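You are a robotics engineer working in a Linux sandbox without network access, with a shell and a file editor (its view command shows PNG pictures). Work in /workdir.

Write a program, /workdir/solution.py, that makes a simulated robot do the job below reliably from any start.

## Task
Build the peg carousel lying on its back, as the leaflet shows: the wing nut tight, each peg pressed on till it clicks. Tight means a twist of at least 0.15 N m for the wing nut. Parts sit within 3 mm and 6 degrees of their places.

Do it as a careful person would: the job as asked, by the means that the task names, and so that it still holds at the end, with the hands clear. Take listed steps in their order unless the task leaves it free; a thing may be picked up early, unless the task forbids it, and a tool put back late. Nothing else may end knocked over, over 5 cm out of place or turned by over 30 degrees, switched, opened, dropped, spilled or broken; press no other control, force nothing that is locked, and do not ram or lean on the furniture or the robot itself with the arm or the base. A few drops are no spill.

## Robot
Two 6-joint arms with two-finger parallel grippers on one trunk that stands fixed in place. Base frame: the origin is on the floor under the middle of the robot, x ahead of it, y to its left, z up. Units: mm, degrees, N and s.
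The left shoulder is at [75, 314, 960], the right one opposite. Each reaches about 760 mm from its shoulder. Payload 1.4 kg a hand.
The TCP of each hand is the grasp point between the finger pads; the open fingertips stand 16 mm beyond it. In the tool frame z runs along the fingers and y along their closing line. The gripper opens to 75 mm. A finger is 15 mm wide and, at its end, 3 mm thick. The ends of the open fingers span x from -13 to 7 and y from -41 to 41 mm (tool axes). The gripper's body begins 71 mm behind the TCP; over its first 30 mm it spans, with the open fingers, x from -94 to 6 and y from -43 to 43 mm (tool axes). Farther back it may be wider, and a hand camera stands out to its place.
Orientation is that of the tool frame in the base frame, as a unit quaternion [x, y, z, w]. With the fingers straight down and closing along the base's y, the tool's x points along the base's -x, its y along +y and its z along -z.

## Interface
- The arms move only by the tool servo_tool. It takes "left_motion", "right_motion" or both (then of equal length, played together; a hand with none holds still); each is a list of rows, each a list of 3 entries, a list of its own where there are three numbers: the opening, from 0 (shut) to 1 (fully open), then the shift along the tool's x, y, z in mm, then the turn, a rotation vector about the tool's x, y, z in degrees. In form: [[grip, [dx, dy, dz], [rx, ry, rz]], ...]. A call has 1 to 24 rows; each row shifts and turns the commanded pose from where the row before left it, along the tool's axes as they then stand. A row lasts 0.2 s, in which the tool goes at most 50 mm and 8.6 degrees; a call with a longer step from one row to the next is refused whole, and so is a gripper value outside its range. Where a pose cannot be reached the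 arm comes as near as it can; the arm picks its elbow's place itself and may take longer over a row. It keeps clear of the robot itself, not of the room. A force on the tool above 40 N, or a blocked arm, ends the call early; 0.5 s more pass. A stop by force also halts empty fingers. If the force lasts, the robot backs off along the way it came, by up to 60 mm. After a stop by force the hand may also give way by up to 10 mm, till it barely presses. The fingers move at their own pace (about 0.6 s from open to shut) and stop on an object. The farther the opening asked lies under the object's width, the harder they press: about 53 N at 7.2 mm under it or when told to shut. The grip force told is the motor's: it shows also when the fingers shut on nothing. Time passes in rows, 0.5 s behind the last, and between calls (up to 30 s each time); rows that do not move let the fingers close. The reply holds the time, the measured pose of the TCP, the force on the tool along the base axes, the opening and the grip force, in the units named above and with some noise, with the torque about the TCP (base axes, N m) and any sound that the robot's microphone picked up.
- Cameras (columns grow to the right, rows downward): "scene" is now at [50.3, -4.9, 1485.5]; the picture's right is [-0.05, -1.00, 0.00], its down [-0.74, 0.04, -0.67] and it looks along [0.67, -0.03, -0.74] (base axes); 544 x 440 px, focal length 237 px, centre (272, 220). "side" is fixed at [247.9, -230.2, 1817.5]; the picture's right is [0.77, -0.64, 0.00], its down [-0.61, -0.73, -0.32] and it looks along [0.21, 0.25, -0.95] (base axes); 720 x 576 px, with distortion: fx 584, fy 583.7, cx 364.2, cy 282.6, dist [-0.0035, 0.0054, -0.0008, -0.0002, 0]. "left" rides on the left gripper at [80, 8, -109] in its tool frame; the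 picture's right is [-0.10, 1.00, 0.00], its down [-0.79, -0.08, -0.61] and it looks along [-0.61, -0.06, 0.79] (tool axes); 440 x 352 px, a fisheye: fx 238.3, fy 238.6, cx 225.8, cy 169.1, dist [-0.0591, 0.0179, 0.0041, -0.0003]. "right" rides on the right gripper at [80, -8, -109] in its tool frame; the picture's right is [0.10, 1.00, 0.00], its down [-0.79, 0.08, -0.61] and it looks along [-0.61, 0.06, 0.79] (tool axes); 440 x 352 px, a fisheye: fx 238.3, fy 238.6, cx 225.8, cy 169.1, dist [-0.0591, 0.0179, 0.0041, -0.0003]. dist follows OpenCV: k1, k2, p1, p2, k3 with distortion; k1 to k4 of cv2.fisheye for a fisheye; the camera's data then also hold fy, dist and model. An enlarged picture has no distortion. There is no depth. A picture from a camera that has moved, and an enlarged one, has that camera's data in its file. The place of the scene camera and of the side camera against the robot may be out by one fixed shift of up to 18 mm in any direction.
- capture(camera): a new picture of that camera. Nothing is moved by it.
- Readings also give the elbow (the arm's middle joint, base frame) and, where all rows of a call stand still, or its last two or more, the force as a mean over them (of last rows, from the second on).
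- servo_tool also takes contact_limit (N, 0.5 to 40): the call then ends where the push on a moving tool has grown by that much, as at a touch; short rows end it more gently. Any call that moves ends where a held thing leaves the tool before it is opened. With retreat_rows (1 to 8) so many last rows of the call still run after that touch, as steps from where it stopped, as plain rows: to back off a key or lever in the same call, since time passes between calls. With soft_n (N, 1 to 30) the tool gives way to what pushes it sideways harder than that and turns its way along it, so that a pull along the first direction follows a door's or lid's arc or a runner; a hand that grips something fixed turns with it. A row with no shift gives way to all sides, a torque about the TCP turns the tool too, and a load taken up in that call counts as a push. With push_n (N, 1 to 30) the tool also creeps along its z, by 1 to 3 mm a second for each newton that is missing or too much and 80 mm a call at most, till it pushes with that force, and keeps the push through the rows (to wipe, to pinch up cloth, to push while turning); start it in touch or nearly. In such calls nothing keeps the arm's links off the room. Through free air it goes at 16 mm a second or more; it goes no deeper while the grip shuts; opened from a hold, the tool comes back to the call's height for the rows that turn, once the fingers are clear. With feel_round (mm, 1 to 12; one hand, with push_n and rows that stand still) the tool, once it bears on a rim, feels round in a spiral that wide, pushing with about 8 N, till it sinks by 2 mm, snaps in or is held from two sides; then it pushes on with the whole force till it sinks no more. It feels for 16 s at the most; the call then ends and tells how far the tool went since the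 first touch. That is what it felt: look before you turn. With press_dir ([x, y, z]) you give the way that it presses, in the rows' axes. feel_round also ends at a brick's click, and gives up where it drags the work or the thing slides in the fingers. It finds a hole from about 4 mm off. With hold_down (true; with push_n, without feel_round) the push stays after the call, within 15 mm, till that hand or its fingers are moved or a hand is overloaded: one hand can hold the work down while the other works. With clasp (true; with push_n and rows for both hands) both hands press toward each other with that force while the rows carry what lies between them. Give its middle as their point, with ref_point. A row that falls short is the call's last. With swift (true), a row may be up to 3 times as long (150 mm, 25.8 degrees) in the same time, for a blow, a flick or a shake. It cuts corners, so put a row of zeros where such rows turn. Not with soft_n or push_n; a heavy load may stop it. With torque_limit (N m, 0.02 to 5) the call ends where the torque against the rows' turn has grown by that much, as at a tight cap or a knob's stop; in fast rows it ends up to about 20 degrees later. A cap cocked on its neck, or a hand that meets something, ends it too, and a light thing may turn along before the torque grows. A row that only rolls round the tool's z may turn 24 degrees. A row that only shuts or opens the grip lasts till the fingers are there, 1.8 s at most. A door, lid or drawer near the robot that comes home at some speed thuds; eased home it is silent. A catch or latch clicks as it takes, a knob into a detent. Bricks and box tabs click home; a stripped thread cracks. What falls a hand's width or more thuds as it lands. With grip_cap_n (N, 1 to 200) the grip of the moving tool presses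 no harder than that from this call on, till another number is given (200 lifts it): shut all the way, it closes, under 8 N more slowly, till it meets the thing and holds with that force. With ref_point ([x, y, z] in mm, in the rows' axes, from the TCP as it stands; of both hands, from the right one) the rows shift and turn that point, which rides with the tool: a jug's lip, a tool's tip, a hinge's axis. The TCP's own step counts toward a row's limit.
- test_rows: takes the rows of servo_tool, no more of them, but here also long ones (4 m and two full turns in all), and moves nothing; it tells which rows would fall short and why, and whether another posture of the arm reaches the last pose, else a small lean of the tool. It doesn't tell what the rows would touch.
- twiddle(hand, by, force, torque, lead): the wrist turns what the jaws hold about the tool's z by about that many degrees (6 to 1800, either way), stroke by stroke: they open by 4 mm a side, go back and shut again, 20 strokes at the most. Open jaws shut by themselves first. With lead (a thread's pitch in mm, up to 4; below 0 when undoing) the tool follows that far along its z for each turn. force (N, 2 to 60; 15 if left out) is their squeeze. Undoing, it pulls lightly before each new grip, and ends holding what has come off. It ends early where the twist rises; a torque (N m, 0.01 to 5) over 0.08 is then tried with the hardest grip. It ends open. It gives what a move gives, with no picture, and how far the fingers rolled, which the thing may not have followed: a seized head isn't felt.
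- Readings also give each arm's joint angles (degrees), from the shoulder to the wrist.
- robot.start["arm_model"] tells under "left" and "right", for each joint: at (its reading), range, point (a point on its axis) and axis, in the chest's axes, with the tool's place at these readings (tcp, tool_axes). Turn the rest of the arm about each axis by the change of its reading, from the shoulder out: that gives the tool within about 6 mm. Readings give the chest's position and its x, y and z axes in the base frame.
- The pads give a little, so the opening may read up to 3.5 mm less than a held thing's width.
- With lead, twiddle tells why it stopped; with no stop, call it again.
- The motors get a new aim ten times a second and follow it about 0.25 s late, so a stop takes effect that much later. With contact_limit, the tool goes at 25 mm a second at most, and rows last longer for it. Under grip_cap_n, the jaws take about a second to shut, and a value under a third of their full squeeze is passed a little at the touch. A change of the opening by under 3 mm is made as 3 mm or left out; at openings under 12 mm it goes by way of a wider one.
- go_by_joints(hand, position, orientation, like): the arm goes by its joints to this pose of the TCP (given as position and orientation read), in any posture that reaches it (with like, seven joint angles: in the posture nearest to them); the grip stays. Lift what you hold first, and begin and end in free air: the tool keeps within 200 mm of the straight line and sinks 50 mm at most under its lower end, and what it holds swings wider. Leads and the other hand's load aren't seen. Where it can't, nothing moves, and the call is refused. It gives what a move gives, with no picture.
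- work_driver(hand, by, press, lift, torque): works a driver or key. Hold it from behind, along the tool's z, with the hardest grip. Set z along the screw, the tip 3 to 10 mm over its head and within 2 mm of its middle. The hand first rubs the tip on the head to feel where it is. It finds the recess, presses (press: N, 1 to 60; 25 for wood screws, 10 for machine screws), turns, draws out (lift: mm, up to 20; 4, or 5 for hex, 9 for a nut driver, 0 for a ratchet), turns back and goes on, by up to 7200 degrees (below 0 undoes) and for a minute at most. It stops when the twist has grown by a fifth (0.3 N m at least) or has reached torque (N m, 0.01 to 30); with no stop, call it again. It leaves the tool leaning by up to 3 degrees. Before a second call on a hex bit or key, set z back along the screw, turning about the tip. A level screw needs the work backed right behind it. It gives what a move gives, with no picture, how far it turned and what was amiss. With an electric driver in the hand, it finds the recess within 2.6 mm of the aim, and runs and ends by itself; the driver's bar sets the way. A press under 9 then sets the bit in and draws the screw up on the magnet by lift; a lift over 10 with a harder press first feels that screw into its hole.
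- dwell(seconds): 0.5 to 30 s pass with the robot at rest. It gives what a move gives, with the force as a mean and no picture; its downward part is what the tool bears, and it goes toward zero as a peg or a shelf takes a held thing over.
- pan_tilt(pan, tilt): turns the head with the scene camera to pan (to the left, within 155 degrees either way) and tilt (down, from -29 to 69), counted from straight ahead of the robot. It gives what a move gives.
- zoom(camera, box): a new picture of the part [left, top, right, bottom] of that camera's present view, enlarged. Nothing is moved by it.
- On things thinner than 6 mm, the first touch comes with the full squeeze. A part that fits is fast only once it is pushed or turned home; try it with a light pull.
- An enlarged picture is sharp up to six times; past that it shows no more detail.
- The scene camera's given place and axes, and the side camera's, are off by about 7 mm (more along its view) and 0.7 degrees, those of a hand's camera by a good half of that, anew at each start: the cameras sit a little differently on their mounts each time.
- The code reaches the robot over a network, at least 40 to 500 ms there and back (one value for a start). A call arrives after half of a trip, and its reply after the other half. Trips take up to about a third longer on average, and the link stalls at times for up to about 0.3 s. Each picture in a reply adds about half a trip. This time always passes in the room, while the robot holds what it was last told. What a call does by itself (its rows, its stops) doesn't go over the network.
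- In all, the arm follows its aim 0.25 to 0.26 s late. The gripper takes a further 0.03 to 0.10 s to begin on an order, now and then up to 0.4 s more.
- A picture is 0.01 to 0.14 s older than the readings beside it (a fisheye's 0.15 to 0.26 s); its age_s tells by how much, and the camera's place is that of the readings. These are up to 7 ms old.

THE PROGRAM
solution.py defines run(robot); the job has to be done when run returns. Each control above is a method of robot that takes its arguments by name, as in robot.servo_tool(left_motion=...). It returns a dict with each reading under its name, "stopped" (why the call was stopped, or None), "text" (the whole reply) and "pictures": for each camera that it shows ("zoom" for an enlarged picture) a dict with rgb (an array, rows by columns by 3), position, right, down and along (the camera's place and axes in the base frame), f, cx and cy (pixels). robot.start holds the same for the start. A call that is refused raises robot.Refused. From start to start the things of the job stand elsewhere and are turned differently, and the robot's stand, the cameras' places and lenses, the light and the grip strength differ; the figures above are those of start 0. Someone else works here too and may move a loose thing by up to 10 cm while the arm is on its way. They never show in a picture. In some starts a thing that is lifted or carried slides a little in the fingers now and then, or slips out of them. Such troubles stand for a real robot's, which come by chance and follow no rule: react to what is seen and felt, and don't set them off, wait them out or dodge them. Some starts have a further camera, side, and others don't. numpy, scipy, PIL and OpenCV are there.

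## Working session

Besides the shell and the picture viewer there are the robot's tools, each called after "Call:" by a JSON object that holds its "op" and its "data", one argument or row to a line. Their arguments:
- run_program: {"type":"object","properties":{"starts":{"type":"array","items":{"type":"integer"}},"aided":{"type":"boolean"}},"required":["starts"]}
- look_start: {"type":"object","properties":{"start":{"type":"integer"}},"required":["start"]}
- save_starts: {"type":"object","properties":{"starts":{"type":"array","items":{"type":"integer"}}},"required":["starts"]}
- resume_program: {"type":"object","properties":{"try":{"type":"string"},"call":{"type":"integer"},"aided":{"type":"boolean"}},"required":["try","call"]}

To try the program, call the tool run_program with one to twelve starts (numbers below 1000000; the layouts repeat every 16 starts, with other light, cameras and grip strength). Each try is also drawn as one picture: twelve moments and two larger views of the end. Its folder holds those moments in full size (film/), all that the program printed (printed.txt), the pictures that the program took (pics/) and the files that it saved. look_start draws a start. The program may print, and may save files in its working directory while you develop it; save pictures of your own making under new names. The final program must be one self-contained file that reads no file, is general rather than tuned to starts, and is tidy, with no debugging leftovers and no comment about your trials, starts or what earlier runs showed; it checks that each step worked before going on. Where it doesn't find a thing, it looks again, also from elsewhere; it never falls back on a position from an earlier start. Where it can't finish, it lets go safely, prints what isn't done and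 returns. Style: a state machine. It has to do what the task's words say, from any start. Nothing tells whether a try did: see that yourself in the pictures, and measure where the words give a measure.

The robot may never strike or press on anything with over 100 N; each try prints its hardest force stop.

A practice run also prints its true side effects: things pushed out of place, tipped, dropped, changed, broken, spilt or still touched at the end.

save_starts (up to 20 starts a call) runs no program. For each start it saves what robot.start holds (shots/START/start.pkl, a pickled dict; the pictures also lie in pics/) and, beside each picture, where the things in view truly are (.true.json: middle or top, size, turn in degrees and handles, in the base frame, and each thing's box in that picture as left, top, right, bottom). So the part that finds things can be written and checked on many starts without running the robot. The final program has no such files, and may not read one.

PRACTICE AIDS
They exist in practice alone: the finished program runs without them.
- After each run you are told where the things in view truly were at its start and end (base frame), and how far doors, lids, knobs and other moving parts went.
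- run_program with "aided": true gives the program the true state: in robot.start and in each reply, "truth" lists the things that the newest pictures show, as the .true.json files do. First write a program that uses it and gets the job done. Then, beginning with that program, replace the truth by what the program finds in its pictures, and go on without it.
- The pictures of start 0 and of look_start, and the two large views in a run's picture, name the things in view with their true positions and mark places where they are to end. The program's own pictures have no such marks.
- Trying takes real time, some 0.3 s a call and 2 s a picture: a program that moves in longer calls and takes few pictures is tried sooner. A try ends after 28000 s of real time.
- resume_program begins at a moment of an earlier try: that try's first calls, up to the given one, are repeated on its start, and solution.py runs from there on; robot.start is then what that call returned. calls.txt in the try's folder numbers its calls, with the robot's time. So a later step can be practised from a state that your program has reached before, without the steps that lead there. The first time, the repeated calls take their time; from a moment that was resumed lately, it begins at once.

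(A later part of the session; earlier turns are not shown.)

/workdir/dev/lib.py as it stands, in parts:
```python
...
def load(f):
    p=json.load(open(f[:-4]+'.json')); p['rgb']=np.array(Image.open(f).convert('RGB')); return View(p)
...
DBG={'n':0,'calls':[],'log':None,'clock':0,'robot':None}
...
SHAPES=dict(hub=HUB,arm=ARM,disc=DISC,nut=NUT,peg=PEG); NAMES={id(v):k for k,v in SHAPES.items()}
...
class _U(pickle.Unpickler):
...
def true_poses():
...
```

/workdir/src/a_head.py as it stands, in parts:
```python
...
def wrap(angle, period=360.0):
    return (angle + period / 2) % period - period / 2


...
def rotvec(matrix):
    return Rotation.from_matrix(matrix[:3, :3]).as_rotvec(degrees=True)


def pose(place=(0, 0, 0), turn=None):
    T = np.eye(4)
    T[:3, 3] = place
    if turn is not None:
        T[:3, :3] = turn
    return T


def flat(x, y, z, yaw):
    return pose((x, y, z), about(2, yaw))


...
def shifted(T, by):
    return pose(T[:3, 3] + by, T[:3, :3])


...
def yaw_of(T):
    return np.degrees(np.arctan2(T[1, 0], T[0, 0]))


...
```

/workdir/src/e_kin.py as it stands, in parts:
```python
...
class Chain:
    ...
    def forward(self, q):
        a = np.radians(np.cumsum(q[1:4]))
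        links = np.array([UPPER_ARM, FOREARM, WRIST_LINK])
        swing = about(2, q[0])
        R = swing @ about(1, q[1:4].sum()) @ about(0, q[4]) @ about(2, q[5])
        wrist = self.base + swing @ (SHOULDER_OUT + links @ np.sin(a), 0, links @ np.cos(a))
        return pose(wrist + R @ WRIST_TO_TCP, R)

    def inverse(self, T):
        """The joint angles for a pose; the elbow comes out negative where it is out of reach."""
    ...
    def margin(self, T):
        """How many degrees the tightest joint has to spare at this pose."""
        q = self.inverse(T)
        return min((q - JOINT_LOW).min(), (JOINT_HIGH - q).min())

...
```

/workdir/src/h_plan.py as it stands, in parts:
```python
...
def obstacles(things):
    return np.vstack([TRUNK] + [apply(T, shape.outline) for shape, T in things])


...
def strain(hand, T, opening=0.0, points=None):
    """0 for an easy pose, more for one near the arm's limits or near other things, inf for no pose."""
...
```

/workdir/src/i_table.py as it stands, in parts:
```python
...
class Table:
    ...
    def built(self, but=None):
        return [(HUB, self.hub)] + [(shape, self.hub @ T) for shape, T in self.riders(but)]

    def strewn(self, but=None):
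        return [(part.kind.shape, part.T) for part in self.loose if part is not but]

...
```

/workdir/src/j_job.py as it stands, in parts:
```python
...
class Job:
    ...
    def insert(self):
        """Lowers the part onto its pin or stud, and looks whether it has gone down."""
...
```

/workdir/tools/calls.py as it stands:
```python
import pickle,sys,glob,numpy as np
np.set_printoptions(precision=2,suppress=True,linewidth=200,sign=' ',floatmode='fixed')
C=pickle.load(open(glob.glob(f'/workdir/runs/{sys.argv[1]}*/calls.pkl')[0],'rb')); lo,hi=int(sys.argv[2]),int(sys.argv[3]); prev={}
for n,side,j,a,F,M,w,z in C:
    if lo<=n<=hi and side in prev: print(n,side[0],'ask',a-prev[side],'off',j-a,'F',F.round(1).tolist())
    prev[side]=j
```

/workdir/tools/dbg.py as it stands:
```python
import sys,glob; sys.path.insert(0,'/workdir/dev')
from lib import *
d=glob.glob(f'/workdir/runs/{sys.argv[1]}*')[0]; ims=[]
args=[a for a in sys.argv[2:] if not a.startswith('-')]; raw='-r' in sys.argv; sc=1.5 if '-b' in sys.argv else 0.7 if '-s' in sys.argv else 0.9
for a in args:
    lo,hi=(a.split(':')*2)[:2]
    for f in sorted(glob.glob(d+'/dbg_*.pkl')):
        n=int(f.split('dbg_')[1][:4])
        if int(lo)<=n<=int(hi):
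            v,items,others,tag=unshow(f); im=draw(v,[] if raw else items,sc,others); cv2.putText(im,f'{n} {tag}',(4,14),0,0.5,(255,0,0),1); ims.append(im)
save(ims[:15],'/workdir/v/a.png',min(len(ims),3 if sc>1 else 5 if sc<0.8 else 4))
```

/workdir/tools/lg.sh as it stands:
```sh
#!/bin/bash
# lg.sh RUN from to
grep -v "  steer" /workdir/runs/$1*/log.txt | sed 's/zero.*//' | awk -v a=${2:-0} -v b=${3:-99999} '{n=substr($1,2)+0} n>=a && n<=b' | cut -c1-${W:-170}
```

```bash
cd /workdir && W=140 tools/lg.sh 032_start20 61 96 | grep 'steer' | cut -c1-100 | head -32; python tools/calls.py 032_start20 56 80 | cut -c1-170
```

```text
56 l ask [-0.12  0.08 -0.09  0.20 -0.06  0.02] off [ 0.11 -0.10  0.13 -0.22  0.06 -0.02] F [1.0, 0.1, 0.1]
57 l ask [ -17.74    9.37  -36.52   24.78  -17.32 -117.02] off [ 0.42 -1.02  0.75 -0.78  1.03  1.82] F [-8.1, 4.4, -0.6]
58 l ask [ -7.81  13.43 -13.90   1.89  -7.69 -52.46] off [ 0.06 -0.62  0.61  0.19  0.05 -0.08] F [2.9, -1.6, 0.6]
62 l ask [  0.18   9.63 -15.22   7.30   1.91   3.30] off [-0.07 -1.27  0.58 -0.81 -0.13 -0.05] F [2.8, -3.3, 0.9]
63 l ask [ 0.00  1.18  0.28 -0.00  0.00  0.00] off [-0.16  0.34  0.24  0.70 -0.18  0.06] F [-4.9, 2.9, -0.5]
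64 l ask [ 0.23 -0.34 -0.24 -0.66  0.31  0.00] off [-0.12 -1.12  2.12 -1.46 -0.22 -0.10] F [0.0, 0.0, 0.4]
65 l ask [ 0.00 -0.00  0.00  0.19 -0.11 -0.00] off [-0.07 -0.78  1.68 -0.83  0.09  0.01] F [-2.2, 0.4, 0.2]
66 l ask [ 0.00  0.00  0.00 -0.22 -0.29 -0.00] off [-0.03 -0.91  1.91 -0.85  0.20  0.12] F [-3.1, 1.5, -0.9]
67 l ask [ 0.00 -0.00  0.00 -0.40 -0.28 -0.00] off [ 0.02  0.50 -1.00  0.93  0.12  0.01] F [-2.5, 2.7, 0.0]
68 l ask [ 0.00 -0.00  0.00 -0.29  0.00 -0.00] off [-0.01 -0.75  1.50 -0.45 -0.00 -0.16] F [-2.4, 2.2, -0.4]
69 l ask [ 0.00 -0.00  0.00 -0.47 -0.11 -0.00] off [-0.05 -0.31  0.63  0.13 -0.15  0.05] F [-3.0, 1.6, -0.4]
70 l ask [ 0.27  3.36 -6.85  3.72  0.75 -0.00] off [-0.06  1.39 -1.04  1.31 -0.05  0.06] F [-2.8, 1.7, -0.6]
71 l ask [ 0.00 -1.39  1.04 -1.31  0.00 -0.00] off [-0.08  0.17  0.63 -0.11 -0.06 -0.10] F [-6.6, 4.7, -0.8]
72 l ask [ 0.00 -0.17 -0.63 -0.00  0.00 -0.00] off [-0.03 -0.78 -0.05 -0.80 -0.00  0.08] F [2.6, -2.0, 1.2]
73 l ask [ 0.17  0.78 -0.00  0.92  0.00 -0.00] off [-0.04  0.23 -1.53  0.41  0.03  0.05] F [-0.4, -0.4, 0.3]
74 l ask [ 0.00 -0.23  1.58 -0.41  0.00 -0.00] off [-0.00 -2.82  3.89 -3.24 -0.05 -0.15] F [-3.9, 2.3, 0.4]
75 l ask [ 0.00  2.82 -3.89  3.24 -0.00 -0.00] off [-0.01 -1.53  1.78 -1.43  0.08  0.06] F [-1.6, 1.2, -0.4]
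76 l ask [ 0.00  1.53 -1.78  1.43 -0.00 -0.00] off [-0.04  2.27 -4.10  1.94 -0.11 -0.05] F [5.8, -3.7, -0.1]
79 l ask [ 0.16 -6.48 13.33 -5.77  0.12  0.18] off [-0.10 -2.63  0.61 -2.52 -0.03 -0.08] F [-7.8, 4.6, 4.0]
80 l ask [ 0.00  2.77  0.00  1.98  0.00 -0.00] off [-0.10 -1.06  0.82 -0.15  0.05  0.03] F [-7.1, 4.8, -0.4]
```

```bash
cd /workdir && cat > /tmp/m.py <<'E'
import sys; sys.path.insert(0,'/workdir/dev')
from lib import *
import lib
C={c[0]:c for c in pickle.load(open(f'runs/032_start20/calls.pkl','rb'))}
for n in (55,58,62,70,76): print(n,C[n][2],C[n][7])
job,_=lib._U(open('runs/032_start20/ck_0165.pkl','rb')).load()
t=job.table; h=job.hand; print(h.zero,t.hub[:3,3],[p.T[:2,3] for p in t.loose if p.kind is ARMS])
seat=t.hub@job.step.seat
for g,sq,c in ARMS.grasps:
    if np.array_equal(g,sq):
        print(round(c,1),'seat',h.chain.inverse(seat@sq),round(strain(h,seat@sq),1))
for part in [p for p in t.loose if p.kind is ARMS][:6]:
    pts=obstacles(t.strewn(part)+t.built())
    print(part.T[:2,3],yaw_of(part.T))
    print(np.array([[min(99,strain(h,part.T@g,29,pts)) for g,_,_ in ARMS.grasps[k*7:k*7+7]] for k in range(9)]).min(1), np.array([[h.chain.margin(part.T@g) for g,_,_ in ARMS.grasps[k*7:k*7+7]] for k in range(9)]).max(1))
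E
python /tmp/m.py; for r in runs/032_start*; do echo $r $(grep -h 'measure' $r/log.txt | head -1 | grep -o 'zero.*'); done; W=400 tools/lg.sh 032_start20 0 200 | grep -o 'zero.*' | head -12
```

```text
55 [-8.5 46.1 76.2 60.7 12.1 80.7] [-0.   0.1 -0.9 -4.   0.   1.2]
58 [-33.5  67.3  27.1  86.7 -11.9 -87.1] [-0.   0.1 -0.9 -4.   0.   1.2]
62 [-33.4  75.7  12.5  93.2 -10.1 -83.8] [-0.   0.7 -1.3 -3.9 -0.3  1.1]
70 [-33.4  78.2  11.7  94.6 -10.  -83.8] [-0.   0.7 -1.3 -3.9 -0.3  1.1]
76 [-33.5  79.1   8.7  95.2 -10.1 -83.9] [-0.   0.7 -1.3 -3.9 -0.3  1.1]
[-0.   0.7 -1.2 -3.4 -0.7  1.3] [466.1 -43.3 740. ] [array([658.3, 280.3]), array([571.3, 280.3]), array([615.3, 280.8]), array([484.6, 277.3]), array([528.2, 280.6]), array([441.3, 280.4])]
0.0 seat [-29.7  92.6 -14.6 102.   -0.  -80.7] inf
0.8 seat [-32.4  83.8   2.2  93.   -7.9 -83.2] inf
1.2 seat [-33.7  80.4   9.   89.5 -11.9 -84.5] inf
1.6 seat [-35.1  79.1  11.6  88.2 -16.  -85.9] inf
1.9 seat [-36.1  78.7  12.5  87.7 -19.  -86.9] inf
2.2 seat [-37.1  78.6  12.9  87.6 -22.  -87.9] inf
2.5 seat [-38.1  78.9  12.8  87.9 -25.  -89. ] inf
2.8 seat [-39.1  79.5  12.   88.5 -28.  -90.1] inf
3.4 seat [-41.1  82.2   7.9  91.3 -34.  -92.4] inf
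[658.3 280.3] -90.87507795963332
[3.8 2.2 1.8 1.7 1.7 1.7 1.8 1.9 2.1] [ 9.4 14.7 16.5 17.9 18.8 19.4 19.9 20.3 20.6]
[571.3 280.3] -90.63425022709849
[0. 0. 0. 0. 0. 0. 0. 0. 0.] [38.7 38.5 38.4 38.3 38.3 38.3 38.3 38.3 38.4]
[615.3 280.8] -90.31863193994225
[0. 0. 0. 0. 0. 0. 0. 0. 0.] [38.  38.  38.  38.1 38.2 38.2 38.3 38.4 38.7]
[484.6 277.3] -91.96497405350551
[0. 0. 0. 0. 0. 0. 0. 0. 0.] [40.3 39.5 39.1 38.7 38.4 38.1 37.8 37.6 37. ]
[528.2 280.6] -90.4492315819368
[0. 0. 0. 0. 0. 0. 0. 0. 0.] [40.  39.5 39.3 39.1 38.9 38.8 38.7 38.6 38.5]
[441.3 280.4] -90.47490346303348
[0. 0. 0. 0. 0. 0. 0. 0. 0.] [43.2 42.  41.4 40.8 40.4 39.9 39.5 39.1 38.3]
runs/032_start16 zero [ 0. 0.4 -1.4 -2.3 0.3 -0.3]
runs/032_start18 zero [ 0. 0.6 -1.2 -0.1 -0.3 0.5]
runs/032_start19 zero [ 0. 0.9 -1.8 -0.1 -0.1 -0. ]
runs/032_start20 zero [-0. 0.7 -1.3 -3.9 -0.3 1.1]
runs/032_start21 zero [ 0. 0.3 -0.2 2.4 -1.7 0.7]
runs/032_start22 zero [ 0. 0.7 -1. 1. -0.4 1. ]
runs/032_start24 zero [ 0. -0.4 0.4 -1.2 2.4 -0. ]
runs/032_start31 zero [-0. 1. -2.2 -1.8 -2.7 -0.2]
```

```bash
cd /workdir && python tools/dbg.py 032_start24 930:946; grep -A4 'STATE locate' runs/032_start*/log.txt | grep 'sight' | cut -c1-140
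```

```text
runs/032_start16/log.txt-[15] sight 0.69 673 raw [-15.3  22.8  -3. ] now [ 0.6 12.2] -1.27 zero [ 0.  -0.  -0.7 -2.2  0.7 -0. ]
runs/032_start16/log.txt-[253] sight 0.90 83 raw [-23.8  14.2  -3.3] now [-8.8 12.4] -2.90 zero [ 0.  -0.2 -0.3 -0.8  2.  -0.2]
runs/032_start18/log.txt-[15] sight 0.64 1015 raw [ 3.4 28.7  1.9] now [-4.2 16.6] 1.01 zero [-0.  -0.1  0.3  1.4  1.5 -0.1]
runs/032_start18/log.txt-[43] sight 0.64 970 raw [ 1.  21.6  0.3] now [ 4.8 22.5] 1.00 zero [-0.   0.1 -0.  -0.3 -0.8  0.1]
runs/032_start18/log.txt-[314] sight 0.64 512 raw [ 0.4 15.7  0.8] now [-0.6 14.8] 0.63 zero [0.  0.1 0.2 1.4 2.2 0.3]
runs/032_start18/log.txt-[613] sight 0.76 403 raw [-7.3 12.6  1.4] now [-4.7 12.9] 0.31 zero [ 0.  -0.6  1.4  1.   2.3  0.5]
runs/032_start18/log.txt-[614] sight 0.77 200 raw [ 0.2  0.1 -0.3] now [0.2 0.1] -79.71 zero [ 0.  -0.6  1.4  1.   2.3  0.5]
runs/032_start18/log.txt-[789] sight 0.75 410 raw [-8.9 18.7  0.9] now [-4.4 15.4] 0.44 zero [ 0.  -0.3  1.   1.   1.9  0.4]
runs/032_start18/log.txt-[790] sight 0.78 200 raw [ 0.4 -0.  -0.7] now [ 0.4 -0. ] 0.06 zero [ 0.  -0.3  1.   1.   1.9  0.4]
runs/032_start18/log.txt-[860] sight 0.69 399 raw [-1.9 20.5  0.6] now [-3.7 15.9] 0.67 zero [ 0.  -0.3  0.8  1.   2.1  0.4]
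runs/032_start18/log.txt-[861] sight 0.66 200 raw [ 0.2 -0.   0.3] now [ 0.2 -0. ] -0.02 zero [ 0.  -0.3  0.8  1.   2.1  0.4]
runs/032_start18/log.txt-[879] sight 0.71 395 raw [-3.  15.2 -0.2] now [-2.8 14.4] 0.48 zero [ 0.  -0.3  0.8  1.1  2.3  0.4]
runs/032_start18/log.txt-[880] sight 0.72 200 raw [0.2 0.1 0.1] now [0.2 0.1] 0.03 zero [ 0.  -0.3  0.8  1.1  2.3  0.4]
runs/032_start19/log.txt-[15] sight 0.60 1031 raw [-8.4 -5.3 -0.7] now [-5.6 -5. ] 0.77 zero [-0.  -0.  -0.1 -0.3 -0.3  0. ]
runs/032_start19/log.txt-[262] sight 0.61 302 raw [-1.9 -0.3  2.4] now [-7.  -3.9] -1.15 zero [ 0.   0.1  0.2  0.6 -0.1  0. ]
runs/032_start19/log.txt-[562] sight 0.68 154 raw [-12.9  -3.5   0.8] now [-7.2 -5.7] 0.28 zero [ 0.  -0.3  1.   0.1 -0.  -0.8]
runs/032_start19/log.txt-[563] sight 0.52 159 raw [ 0.2  0.5 -1.3] now [0.2 0.5] 9.74 zero [ 0.  -0.3  1.   0.1 -0.  -0.8]
runs/032_start19/log.txt-[736] sight 0.71 234 raw [-7.4  0.4  1. ] now [-7.3 -0.6] 0.31 zero [-0.   0.9 -1.2  1.3 -1.1 -1.3]
runs/032_start19/log.txt-[737] sight 0.62 196 raw [0.3 0.3 0. ] now [0.3 0.3] -0.39 zero [-0.   0.9 -1.2  1.3 -1.1 -1.3]
runs/032_start20/log.txt-[15] sight 0.70 413 raw [ 7.5 16.5  6.2] now [-1.2  0.6] -0.97 zero [-0.   0.   0.5  1.6  2.  -0.2]
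runs/032_start20/log.txt-[44] sight 0.68 973 raw [ 0.6 19.2 -1.9] now [22.3  7.2] 0.86 zero [-0.   0.3 -0.8 -3.2 -1.2  0.1]
runs/032_start20/log.txt-[138] sight 0.71 1202 raw [25.1  0.9  1. ] now [23.9  4.7] -0.52 zero [-0.   0.7 -1.2 -3.5 -0.6  1.3]
runs/032_start20/log.txt-[165] sight 0.66 1205 raw [24.3  4.8  0.4] now [23.7  5.5] -0.42 zero [-0.   0.7 -1.2 -3.4 -0.7  1.3]
runs/032_start20/log.txt-[179] sight 0.67 1206 raw [23.9  5.3 -0.3] now [23.7  5.6] -0.38 zero [-0.   0.7 -1.2 -3.4 -0.7  1.3]
runs/032_start21/log.txt-[15] sight 0.60 1217 raw [  6.7 -24.2   4.2] now [-2.5 -4.6] 1.29 zero [ 0.  -0.2  0.6  2.4 -2.4  0.2]
runs/032_start21/log.txt-[284] sight 0.63 311 raw [ 5.4 -8.   2.2] now [  6.2 -13.9] -1.02 zero [-0.   0.2  0.2  0.1  0.9 -0.1]
runs/032_start22/log.txt-[15] sight 0.78 341 raw [14.5 -2.9  2.3] now [2.1 6.8] 3.40 zero [ 0.  -0.1  0.2  1.1 -2.3  0.3]
runs/032_start22/log.txt-[45] sight 0.65 997 raw [6.3 1.8 0.3] now [5.3 2. ] 2.01 zero [ 0.   0.   0.1  0.8 -1.1  1.2]
runs/032_start22/log.txt-[70] sight 0.76 954 raw [ 8.9 -8.6  4.5] now [7.1 1.9] 1.87 zero [ 0.   0.1  0.3  1.  -1.3  0.1]
runs/032_start24/log.txt-[16] sight 0.87 923 raw [-19.6  -0.3  -3.7] now [-16.5 -13.4] -0.91 zero [ 0.   0.1 -0.2 -1.   2.4 -0. ]
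runs/032_start24/log.txt-[246] sight 0.63 425 raw [-12.8  23.2   5.1] now [-35.4  -4.3] 0.16 zero [-0.  -0.3  1.   4.1  0.  -0. ]
runs/032_start24/log.txt-[537] sight 0.81 288 raw [-33.3  -3.8   0.4] now [-33.4  -4.2] -0.22 zero [-0.   0.3  0.2  4.5 -0.  -0.1]
runs/032_start24/log.txt-[538] sight 0.70 200 raw [-0.1  0.4 -0.5] now [-0.1  0.4] 51.57 zero [-0.   0.3  0.2  4.5 -0.  -0.1]
runs/032_start24/log.txt-[758] sight 0.80 348 raw [-33.3  -0.   -1.3] now [-33.1  -1.8] 0.44 zero [-0.   0.8 -0.6  4.6 -0.3 -0.4]
runs/032_start24/log.txt-[759] sight 0.69 200 raw [0.1 0.2 0.2] now [0.1 0.2] 0.05 zero [-0.   0.8 -0.6  4.6 -0.3 -0.4]
runs/032_start24/log.txt-[821] sight 0.81 361 raw [-31.9  -3.   -0.3] now [-32.2  -3.4] 0.26 zero [-0.   0.8 -0.6  4.6 -0.1 -0.6]
runs/032_start24/log.txt-[822] sight 0.70 200 raw [ 0.   0.3 -0.2] now [0.  0.3] 0.03 zero [-0.   0.8 -0.6  4.6 -0.1 -0.6]
runs/032_start31/log.txt-[16] sight 0.70 963 raw [ 7.8  3.1 -1.4] now [16.1  1.7] 1.19 zero [ 0.  -0.  -0.2 -0.7  1.  -0.1]
runs/032_start31/log.txt-[46] sight 0.69 966 raw [ 9.8 14.7 -2.6] now [28.9 11.4] 0.61 zero [-0.   0.1 -0.5 -1.9 -2.7  0.2]
runs/032_start31/log.txt-[73] sight 0.69 1163 raw [32.   8.3  1.1] now [30.4  9.9] 0.85 zero [-0.   0.3 -0.7 -2.2 -2.9  0.1]
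```

View /workdir/v/a.png

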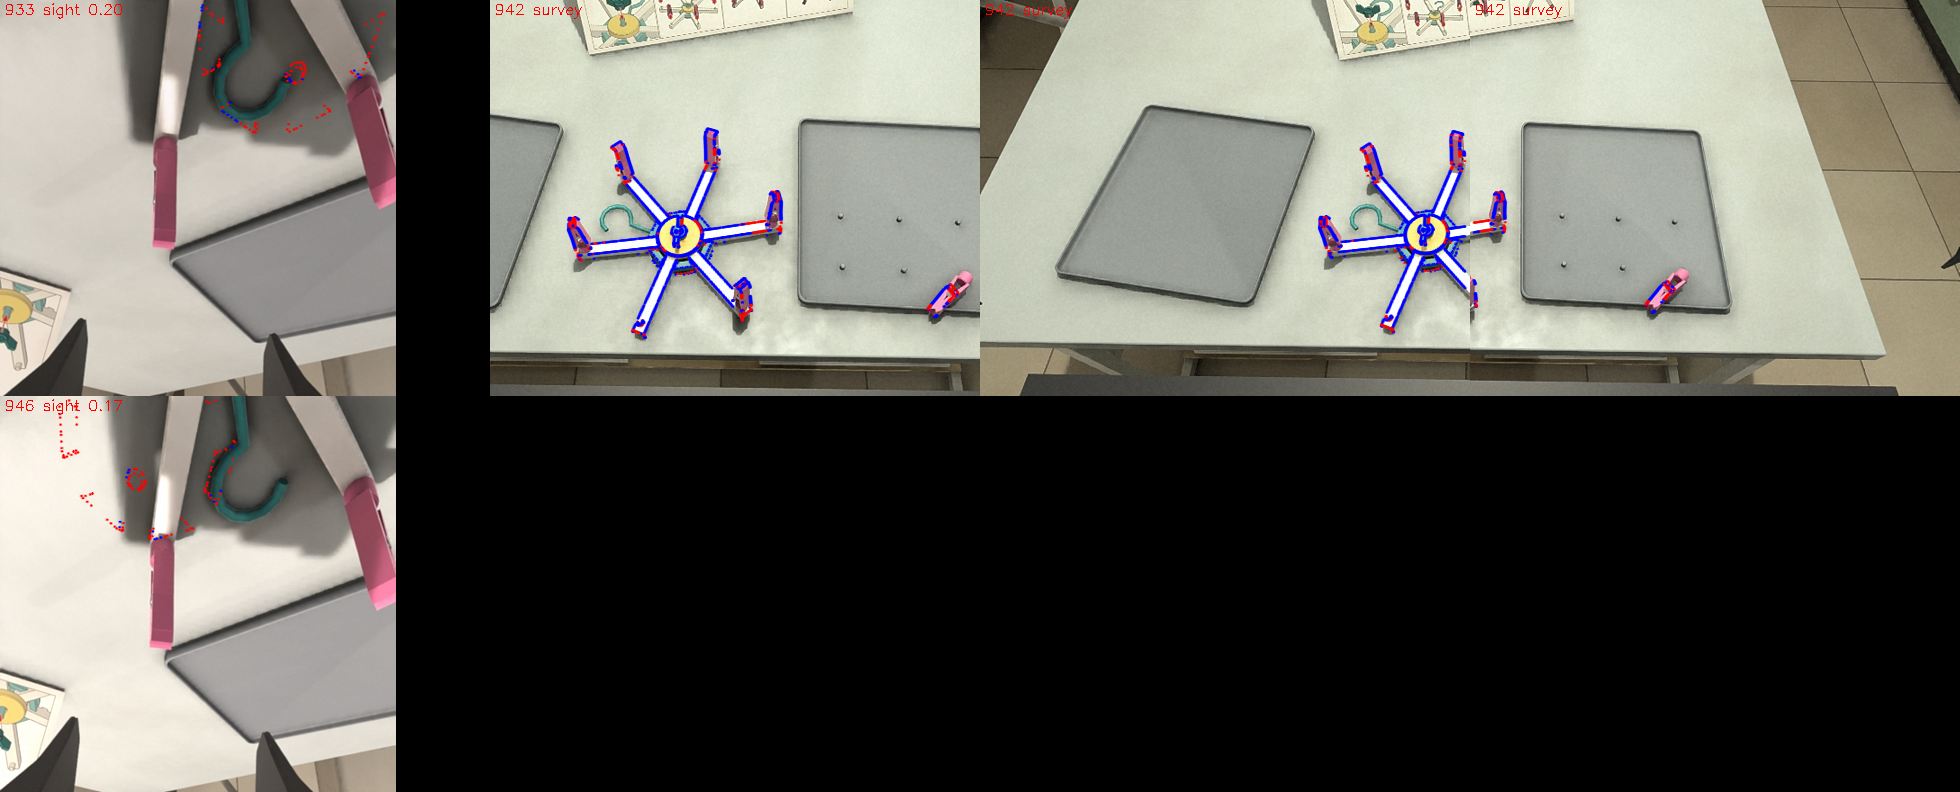

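```bash
cd /workdir && cat > /tmp/m.py <<'E'
import sys; sys.path.insert(0,'/workdir/dev')
from lib import *
import lib,glob,re
def go(r,truth):
    C=pickle.load(open(f'runs/{r}/calls.pkl','rb'))
    job,_=lib._U(open(sorted(glob.glob(f'runs/{r}/ck_*'))[-1],'rb')).load()
    last=None
    for f in sorted(glob.glob(f'runs/{r}/dbg_*')):
        d=pickle.load(open(f,'rb'))
        if not d['tag'].startswith('sight') or d['items'][0][0] not in('peg','arm') or float(d['tag'].split()[1])<0.8: continue
        n=int(os.path.basename(f).split('_')[1]); c=[c for c in C if c[0]<n][-1]
        if last and n-last<4: 
            h=job.hands[c[1]]; read=h.chain.forward(c[2]); tool=d['screens'][0]
            seen=d['items'][0][1]; T=min(truth[d['items'][0][0]],key=lambda T:np.linalg.norm((T-seen)[:2,3]+np.array(truth['off'][c[1]])))
            if abs(wrap(yaw_of(T)-yaw_of(seen)))>90: T=T@flat(0,0,0,180)
            true=T@inv(seen)@tool
            print(n,c[1],c[2].round(),'true-read',(true-read)[:3,3],rotvec(true@inv(read)),'est-true',(tool-true)[:3,3])
        last=n
go('032_start24',dict(off=dict(left=(-10,-10),right=(-22,0)),peg=[flat(x,y,744,-93) for x,y in((335,-138),(331,-213),(328,-288),(404,-141),(401,-216),(398,-291))],arm=[flat(x,y,758,-98)@pose((-48.75,0,-14)) for x,y in((318,397),(361,391),(403,384),(446,378),(488,372),(531,366))]))
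go('032_start20',dict(off=dict(left=(22,0)),arm=[flat(x,230,758,-90)@pose((-48.75,0,-14)) for x in(417,460,503,546,589,632)]))
go('032_start31',dict(off=dict(left=(16,0)),arm=[flat(x,y,758,-92)@pose((-48.75,0,-14)) for x,y in((354,178),(397,177),(440,175),(483,174),(526,173))]))
E
python /tmp/m.py
```

```text
35 left [  3.  55.  55.  72.  -2. 104.] true-read [-2.7  4.  -0.1] [-3.1 -1.1  2.4] est-true [  7.1 -10.7   0.8]
72 left [  5.  46.  72.  65.  -2. 105.] true-read [-2.2  1.3 -0. ] [-3.  -1.5  2.3] est-true [ 7.3 -8.3  1.2]
104 left [  6.  38.  86.  59.  -3. 106.] true-read [-1.7  1.4  0.3] [-3.  -1.6  2.2] est-true [ 9.8 -8.1  0.7]
130 left [  8.  31.  99.  53.  -3. 108.] true-read [41.  -5.   0.7] [-2.8 -1.6  2.4] est-true [-28.4  -0.7  -0. ]
175 left [ 10.  24. 110.  49.  -2. 111.] true-read [40.9 -4.8  0.9] [-2.8 -1.7  2.5] est-true [-23.3   1.   -0.4]
208 left [ 11.  26. 107.  60.  -7. 110.] true-read [42.5 -5.6 -0.3] [-2.8 -2.9  2.7] est-true [-25.8   1.8  -2. ]
544 right [ 39.  22. 101.  54.   0. -49.] true-read [  3.9 -13.    1.4] [-2.7  3.9  0.4] est-true [-20.5  -0.5  -2.2]
588 right [ 32.  33.  85.  59.   0. -55.] true-read [  1.5 -11.6   0.7] [-2.2  4.3  0.2] est-true [-19.7   0.6   0.6]
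629 right [ 27.  14. 112.  51.   0. -60.] true-read [ 1.8 -9.3  0. ] [-1.8  4.2 -0. ] est-true [-21.5  -0.3   0.1]
665 right [ 12.  21. 102.  50. -15. -75.] true-read [-0.  -6.5 -0.7] [-0.2  4.5  0.2] est-true [-20.5   2.   -0.4]
701 right [ -2.   6. 121.  50. -18. -89.] true-read [ 0.3 -1.7 -1. ] [ 1.1  4.2 -0.1] est-true [-15.2   4.7   0.2]
829 right [ -3.  20. 103.  54. -19. -91.] true-read [ 0.5  0.5 -1.4] [ 0.4  4.3 -0.6] est-true [-16.2  -0.4  -1.1]
50 left [-8. 44. 75. 66. 12. 82.] true-read [-0.2  0.2  1.9] [-0.7 -5.2 -0.3] est-true [23.6 -3.3 -0.3]
95 left [-9. 32. 97. 52. 27. 82.] true-read [-0.9  2.3  2. ] [ 1.9 -3.3 -0.5] est-true [21.2  2.3 -0.7]
130 left [-10.  24. 110.  46.  27.  80.] true-read [-0.7  2.2  2. ] [ 1.9 -3.4 -0.4] est-true [23.8  0.9 -1. ]
161 left [-8. 39. 85. 57. 27. 83.] true-read [-1.   1.4  1.9] [ 2.1 -3.2 -0.5] est-true [22.6  2.6 -1. ]
207 left [-19.  51.  61.  71.   3.  73.] true-read [-0.1 -2.6  4.6] [ 1.1 -3.8 -0.5] est-true [19.8  4.4 -0.2]
```

```bash
cd /workdir && cat > dev/t_cal.py <<'E'
import sys; sys.path.insert(0,'/workdir/dev')
from lib import *
import lib,glob,re
from scipy.optimize import least_squares
def start_truth(layout):
    DBG['truth']=json.load(open(glob.glob(f'shots/{layout}/pics/*scene.true.json')[0]))
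    return true_poses()
def data(r):
    P=start_truth(int(r.split('start')[1])%16)
    C=pickle.load(open(f'runs/{r}/calls.pkl','rb')); out={'left':[],'right':[]}
    for f in sorted(glob.glob(f'runs/{r}/dbg_*')):
        d=pickle.load(open(f,'rb')); tag=d['tag'].split()
        if tag[0] not in('sight','hub','whole') or float(tag[1])<0.6: continue
        n=int(os.path.basename(f).split('_')[1]); c=[c for c in C if c[0]<n][-1]
        name,seen=d['items'][0]; tool=d['screens'][0]
        if name=='nut' and seen[2,3]>755: continue
        if name=='hub': out[c[1]].append((c[2],inv(tool)@seen,None,740,tag[0],name)); continue
        out[c[1]].append((c[2],inv(tool)@seen,[T for s,T,t in P if s is SHAPES[name]],744,tag[0],name))
    return out
def calibrate(side,D,verbose=False):
    ch=Chain((0,314 if side=='left' else -314)); ch.base[:2]=pickle.load(open('shots/0/start.pkl','rb'))['arm_model'][side]['point'][0][:2]
    def res(p):
        R=[]
        for q,seen,cands,z,tag,name in D:
            T=shifted(ch.forward(q+p[:6]),p[6:])@seen
            r=[T[2,3]-z,*(np.degrees(T[:2,2])*2),0,0,0]
            if cands:
                T0=ch.forward(q); c=min(cands,key=lambda c:np.linalg.norm((T-c)[:2,3])); r[3:]=*(T-c)[:2,3],wrap(yaw_of(T)-yaw_of(c),180)*(name!='disc')
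            R.append(r)
        return np.array(R)
    p=np.zeros(9)
    f=lambda p:np.r_[res(p)[:,1:3].ravel(),p[[0,1,2,5]]*100,p[6:]]
    p=least_squares(f,p).x; q0=np.array([0,30,95,55,0,0.]); p[6:]=(ch.forward(q0)-ch.forward(q0+p[:6]))[:3,3]
    p=least_squares(lambda p:np.r_[res(p).ravel(),p[:6]/3,p[6:]/30],p,loss='soft_l1').x
    return ch,p,res(p)
if __name__=='__main__':
  for r in sorted(glob.glob('runs/032_start*')):
    r=r[5:]
    for side,D in data(r).items():
        if len(D)<12: continue
        ch,p,R=calibrate(side,D); q0=np.array([0,30,95,55,0,0.])
        print(r[-2:],side,len(D),p[:6],p[6:],'pred',(ch.forward(q0)-ch.forward(q0+p[:6]))[:3,3],'rms',np.sqrt(np.median(R[:,:3]**2,0))*1.48,np.abs(R[:,3:]).max(0))
E
python dev/t_cal.py
```

```text
16 left 35 [ 0.6  0.7 -1.3 -2.9  0.1 -0.9] [-18.4  -4.1   3.4] pred [-19.1  -2.7   2. ] rms [0.5 0.5 1.2] [1.  1.7 0.3]
16 right 15 [ 0.4 -0.8 -0.1 -1.5  3.1 -4.1] [-11.5   9.8  -5. ] pred [-9.2  9.8 -3.9] rms [0.5 0.7 0.5] [0.4 1.3 0.3]
18 left 38 [ 0.   0.8 -0.2 -1.3 -0.3  0.8] [-4.9  0.5  5.9] pred [-4.5 -1.5  4.5] rms [0.6 0.6 1.2] [0.6 1.4 0.3]
18 right 51 [ 0.3  0.1 -0.6  1.6  1.8  1.2] [ 3.1  3.7 -3. ] pred [ 2.7  2.6 -2.5] rms [0.6 0.7 3.4] [2.4 3.1 0.4]
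19 left 36 [ 0.4  1.  -0.6 -1.3 -0.   1.2] [-6.4 -4.   6.1] pred [-6.4 -3.5  4.5] rms [0.7 0.5 1.5] [1.5 1.2 0.2]
19 right 58 [-0.4  2.1 -0.6 -0.8 -1.  -0.9] [-0.6 -0.6 13.5] pred [-1.1  0.1 10. ] rms [1.3 0.8 1.1] [2.1 5.5 1.8]
20 left 13 [ 0.5  0.4  2.  -6.8 -0.5  0.9] [-16.2  -3.2  12.1] pred [-14.   -4.6  12.1] rms [0.9 0.8 1.7] [0.5 0.4 0. ]
21 left 36 [-0.3  0.7 -1.2  3.1 -2.   1. ] [ 6.2 -3.5 -1. ] pred [ 6.6 -4.7 -2.5] rms [0.6 0.5 1.1] [1.6 0.9 0.3]
21 right 16 [ 0.3 -1.3  1.2  0.4  0.3 -0.4] [ 2.9 -2.1 -5.4] pred [ 6.6 -0.4 -3.5] rms [0.8 0.7 1.3] [0.6 0.9 0.3]
22 left 25 [ 0.9  1.6  0.1 -0.6 -0.2  1.5] [ 0.8 -6.6 11.3] pred [ 2.8 -6.6  8.8] rms [1.1 0.4 1.1] [0.8 1.7 0.4]
24 left 36 [ 1.2  1.1 -1.1 -1.   2.5 -1. ] [-8.  -0.8  3.2] pred [-8.9  1.2  2.8] rms [1.2 0.3 2. ] [2.1 1.3 0.2]
24 right 59 [-0.   1.   0.2  3.4 -0.2 -0.5] [18.  -1.4  5.8] pred [18.6 -0.1  2.4] rms [1.2 0.7 1. ] [29.8 25.2 46.7]
31 left 31 [-0.8  1.  -0.  -3.7 -2.9 -0.1] [-13.8  -1.    9. ] pred [-13.1  -4.1   7.3] rms [0.6 0.6 1.5] [0.4 1.5 0.3]
```

```bash
cd /workdir && cat > /tmp/m.py <<'E'
import sys; sys.path.insert(0,'/workdir/dev')
from t_cal import *
F=[];ALL={}
for r in sorted(glob.glob('runs/032_start*')):
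    r=r[5:]
    for side,D in data(r).items():
        if len(D)<12: continue
        ch,p,R=calibrate(side,D); F.append((ch,p))
def res(q): 
    q0=np.array([q[0],q[1],q[2],q[3]-q[1]-q[2],0,q[4]])
    return np.array([(ch.forward(q0)-ch.forward(q0+p[:6]))[:3,3]-p[6:] for ch,p in F])
s=least_squares(lambda q:res(q).ravel(),[0,30,95,180,0]); print(s.x,res(s.x).mean(0),res(s.x).std(0)); print(F[0][0].forward(np.array([0,s.x[1],s.x[2],s.x[3]-s.x[1]-s.x[2],0,0])))
Z=np.array([p[:6] for _,p in F]); print(Z.mean(0),Z.std(0))
E
python /tmp/m.py
```

```text
[ -4.   47.5  63.9 179.1 -22.7] [ 0.7 -0.3 -0.2] [0.8 1.1 0.7]
[[ -1.    0.    0.  469.2]
 [  0.    1.    0.  300. ]
 [ -0.    0.   -1.  805.5]
 [  0.    0.    0.    1. ]]
[ 0.2  0.6 -0.2 -0.9  0.  -0.1] [0.5 0.9 0.9 2.6 1.6 1.4]
```

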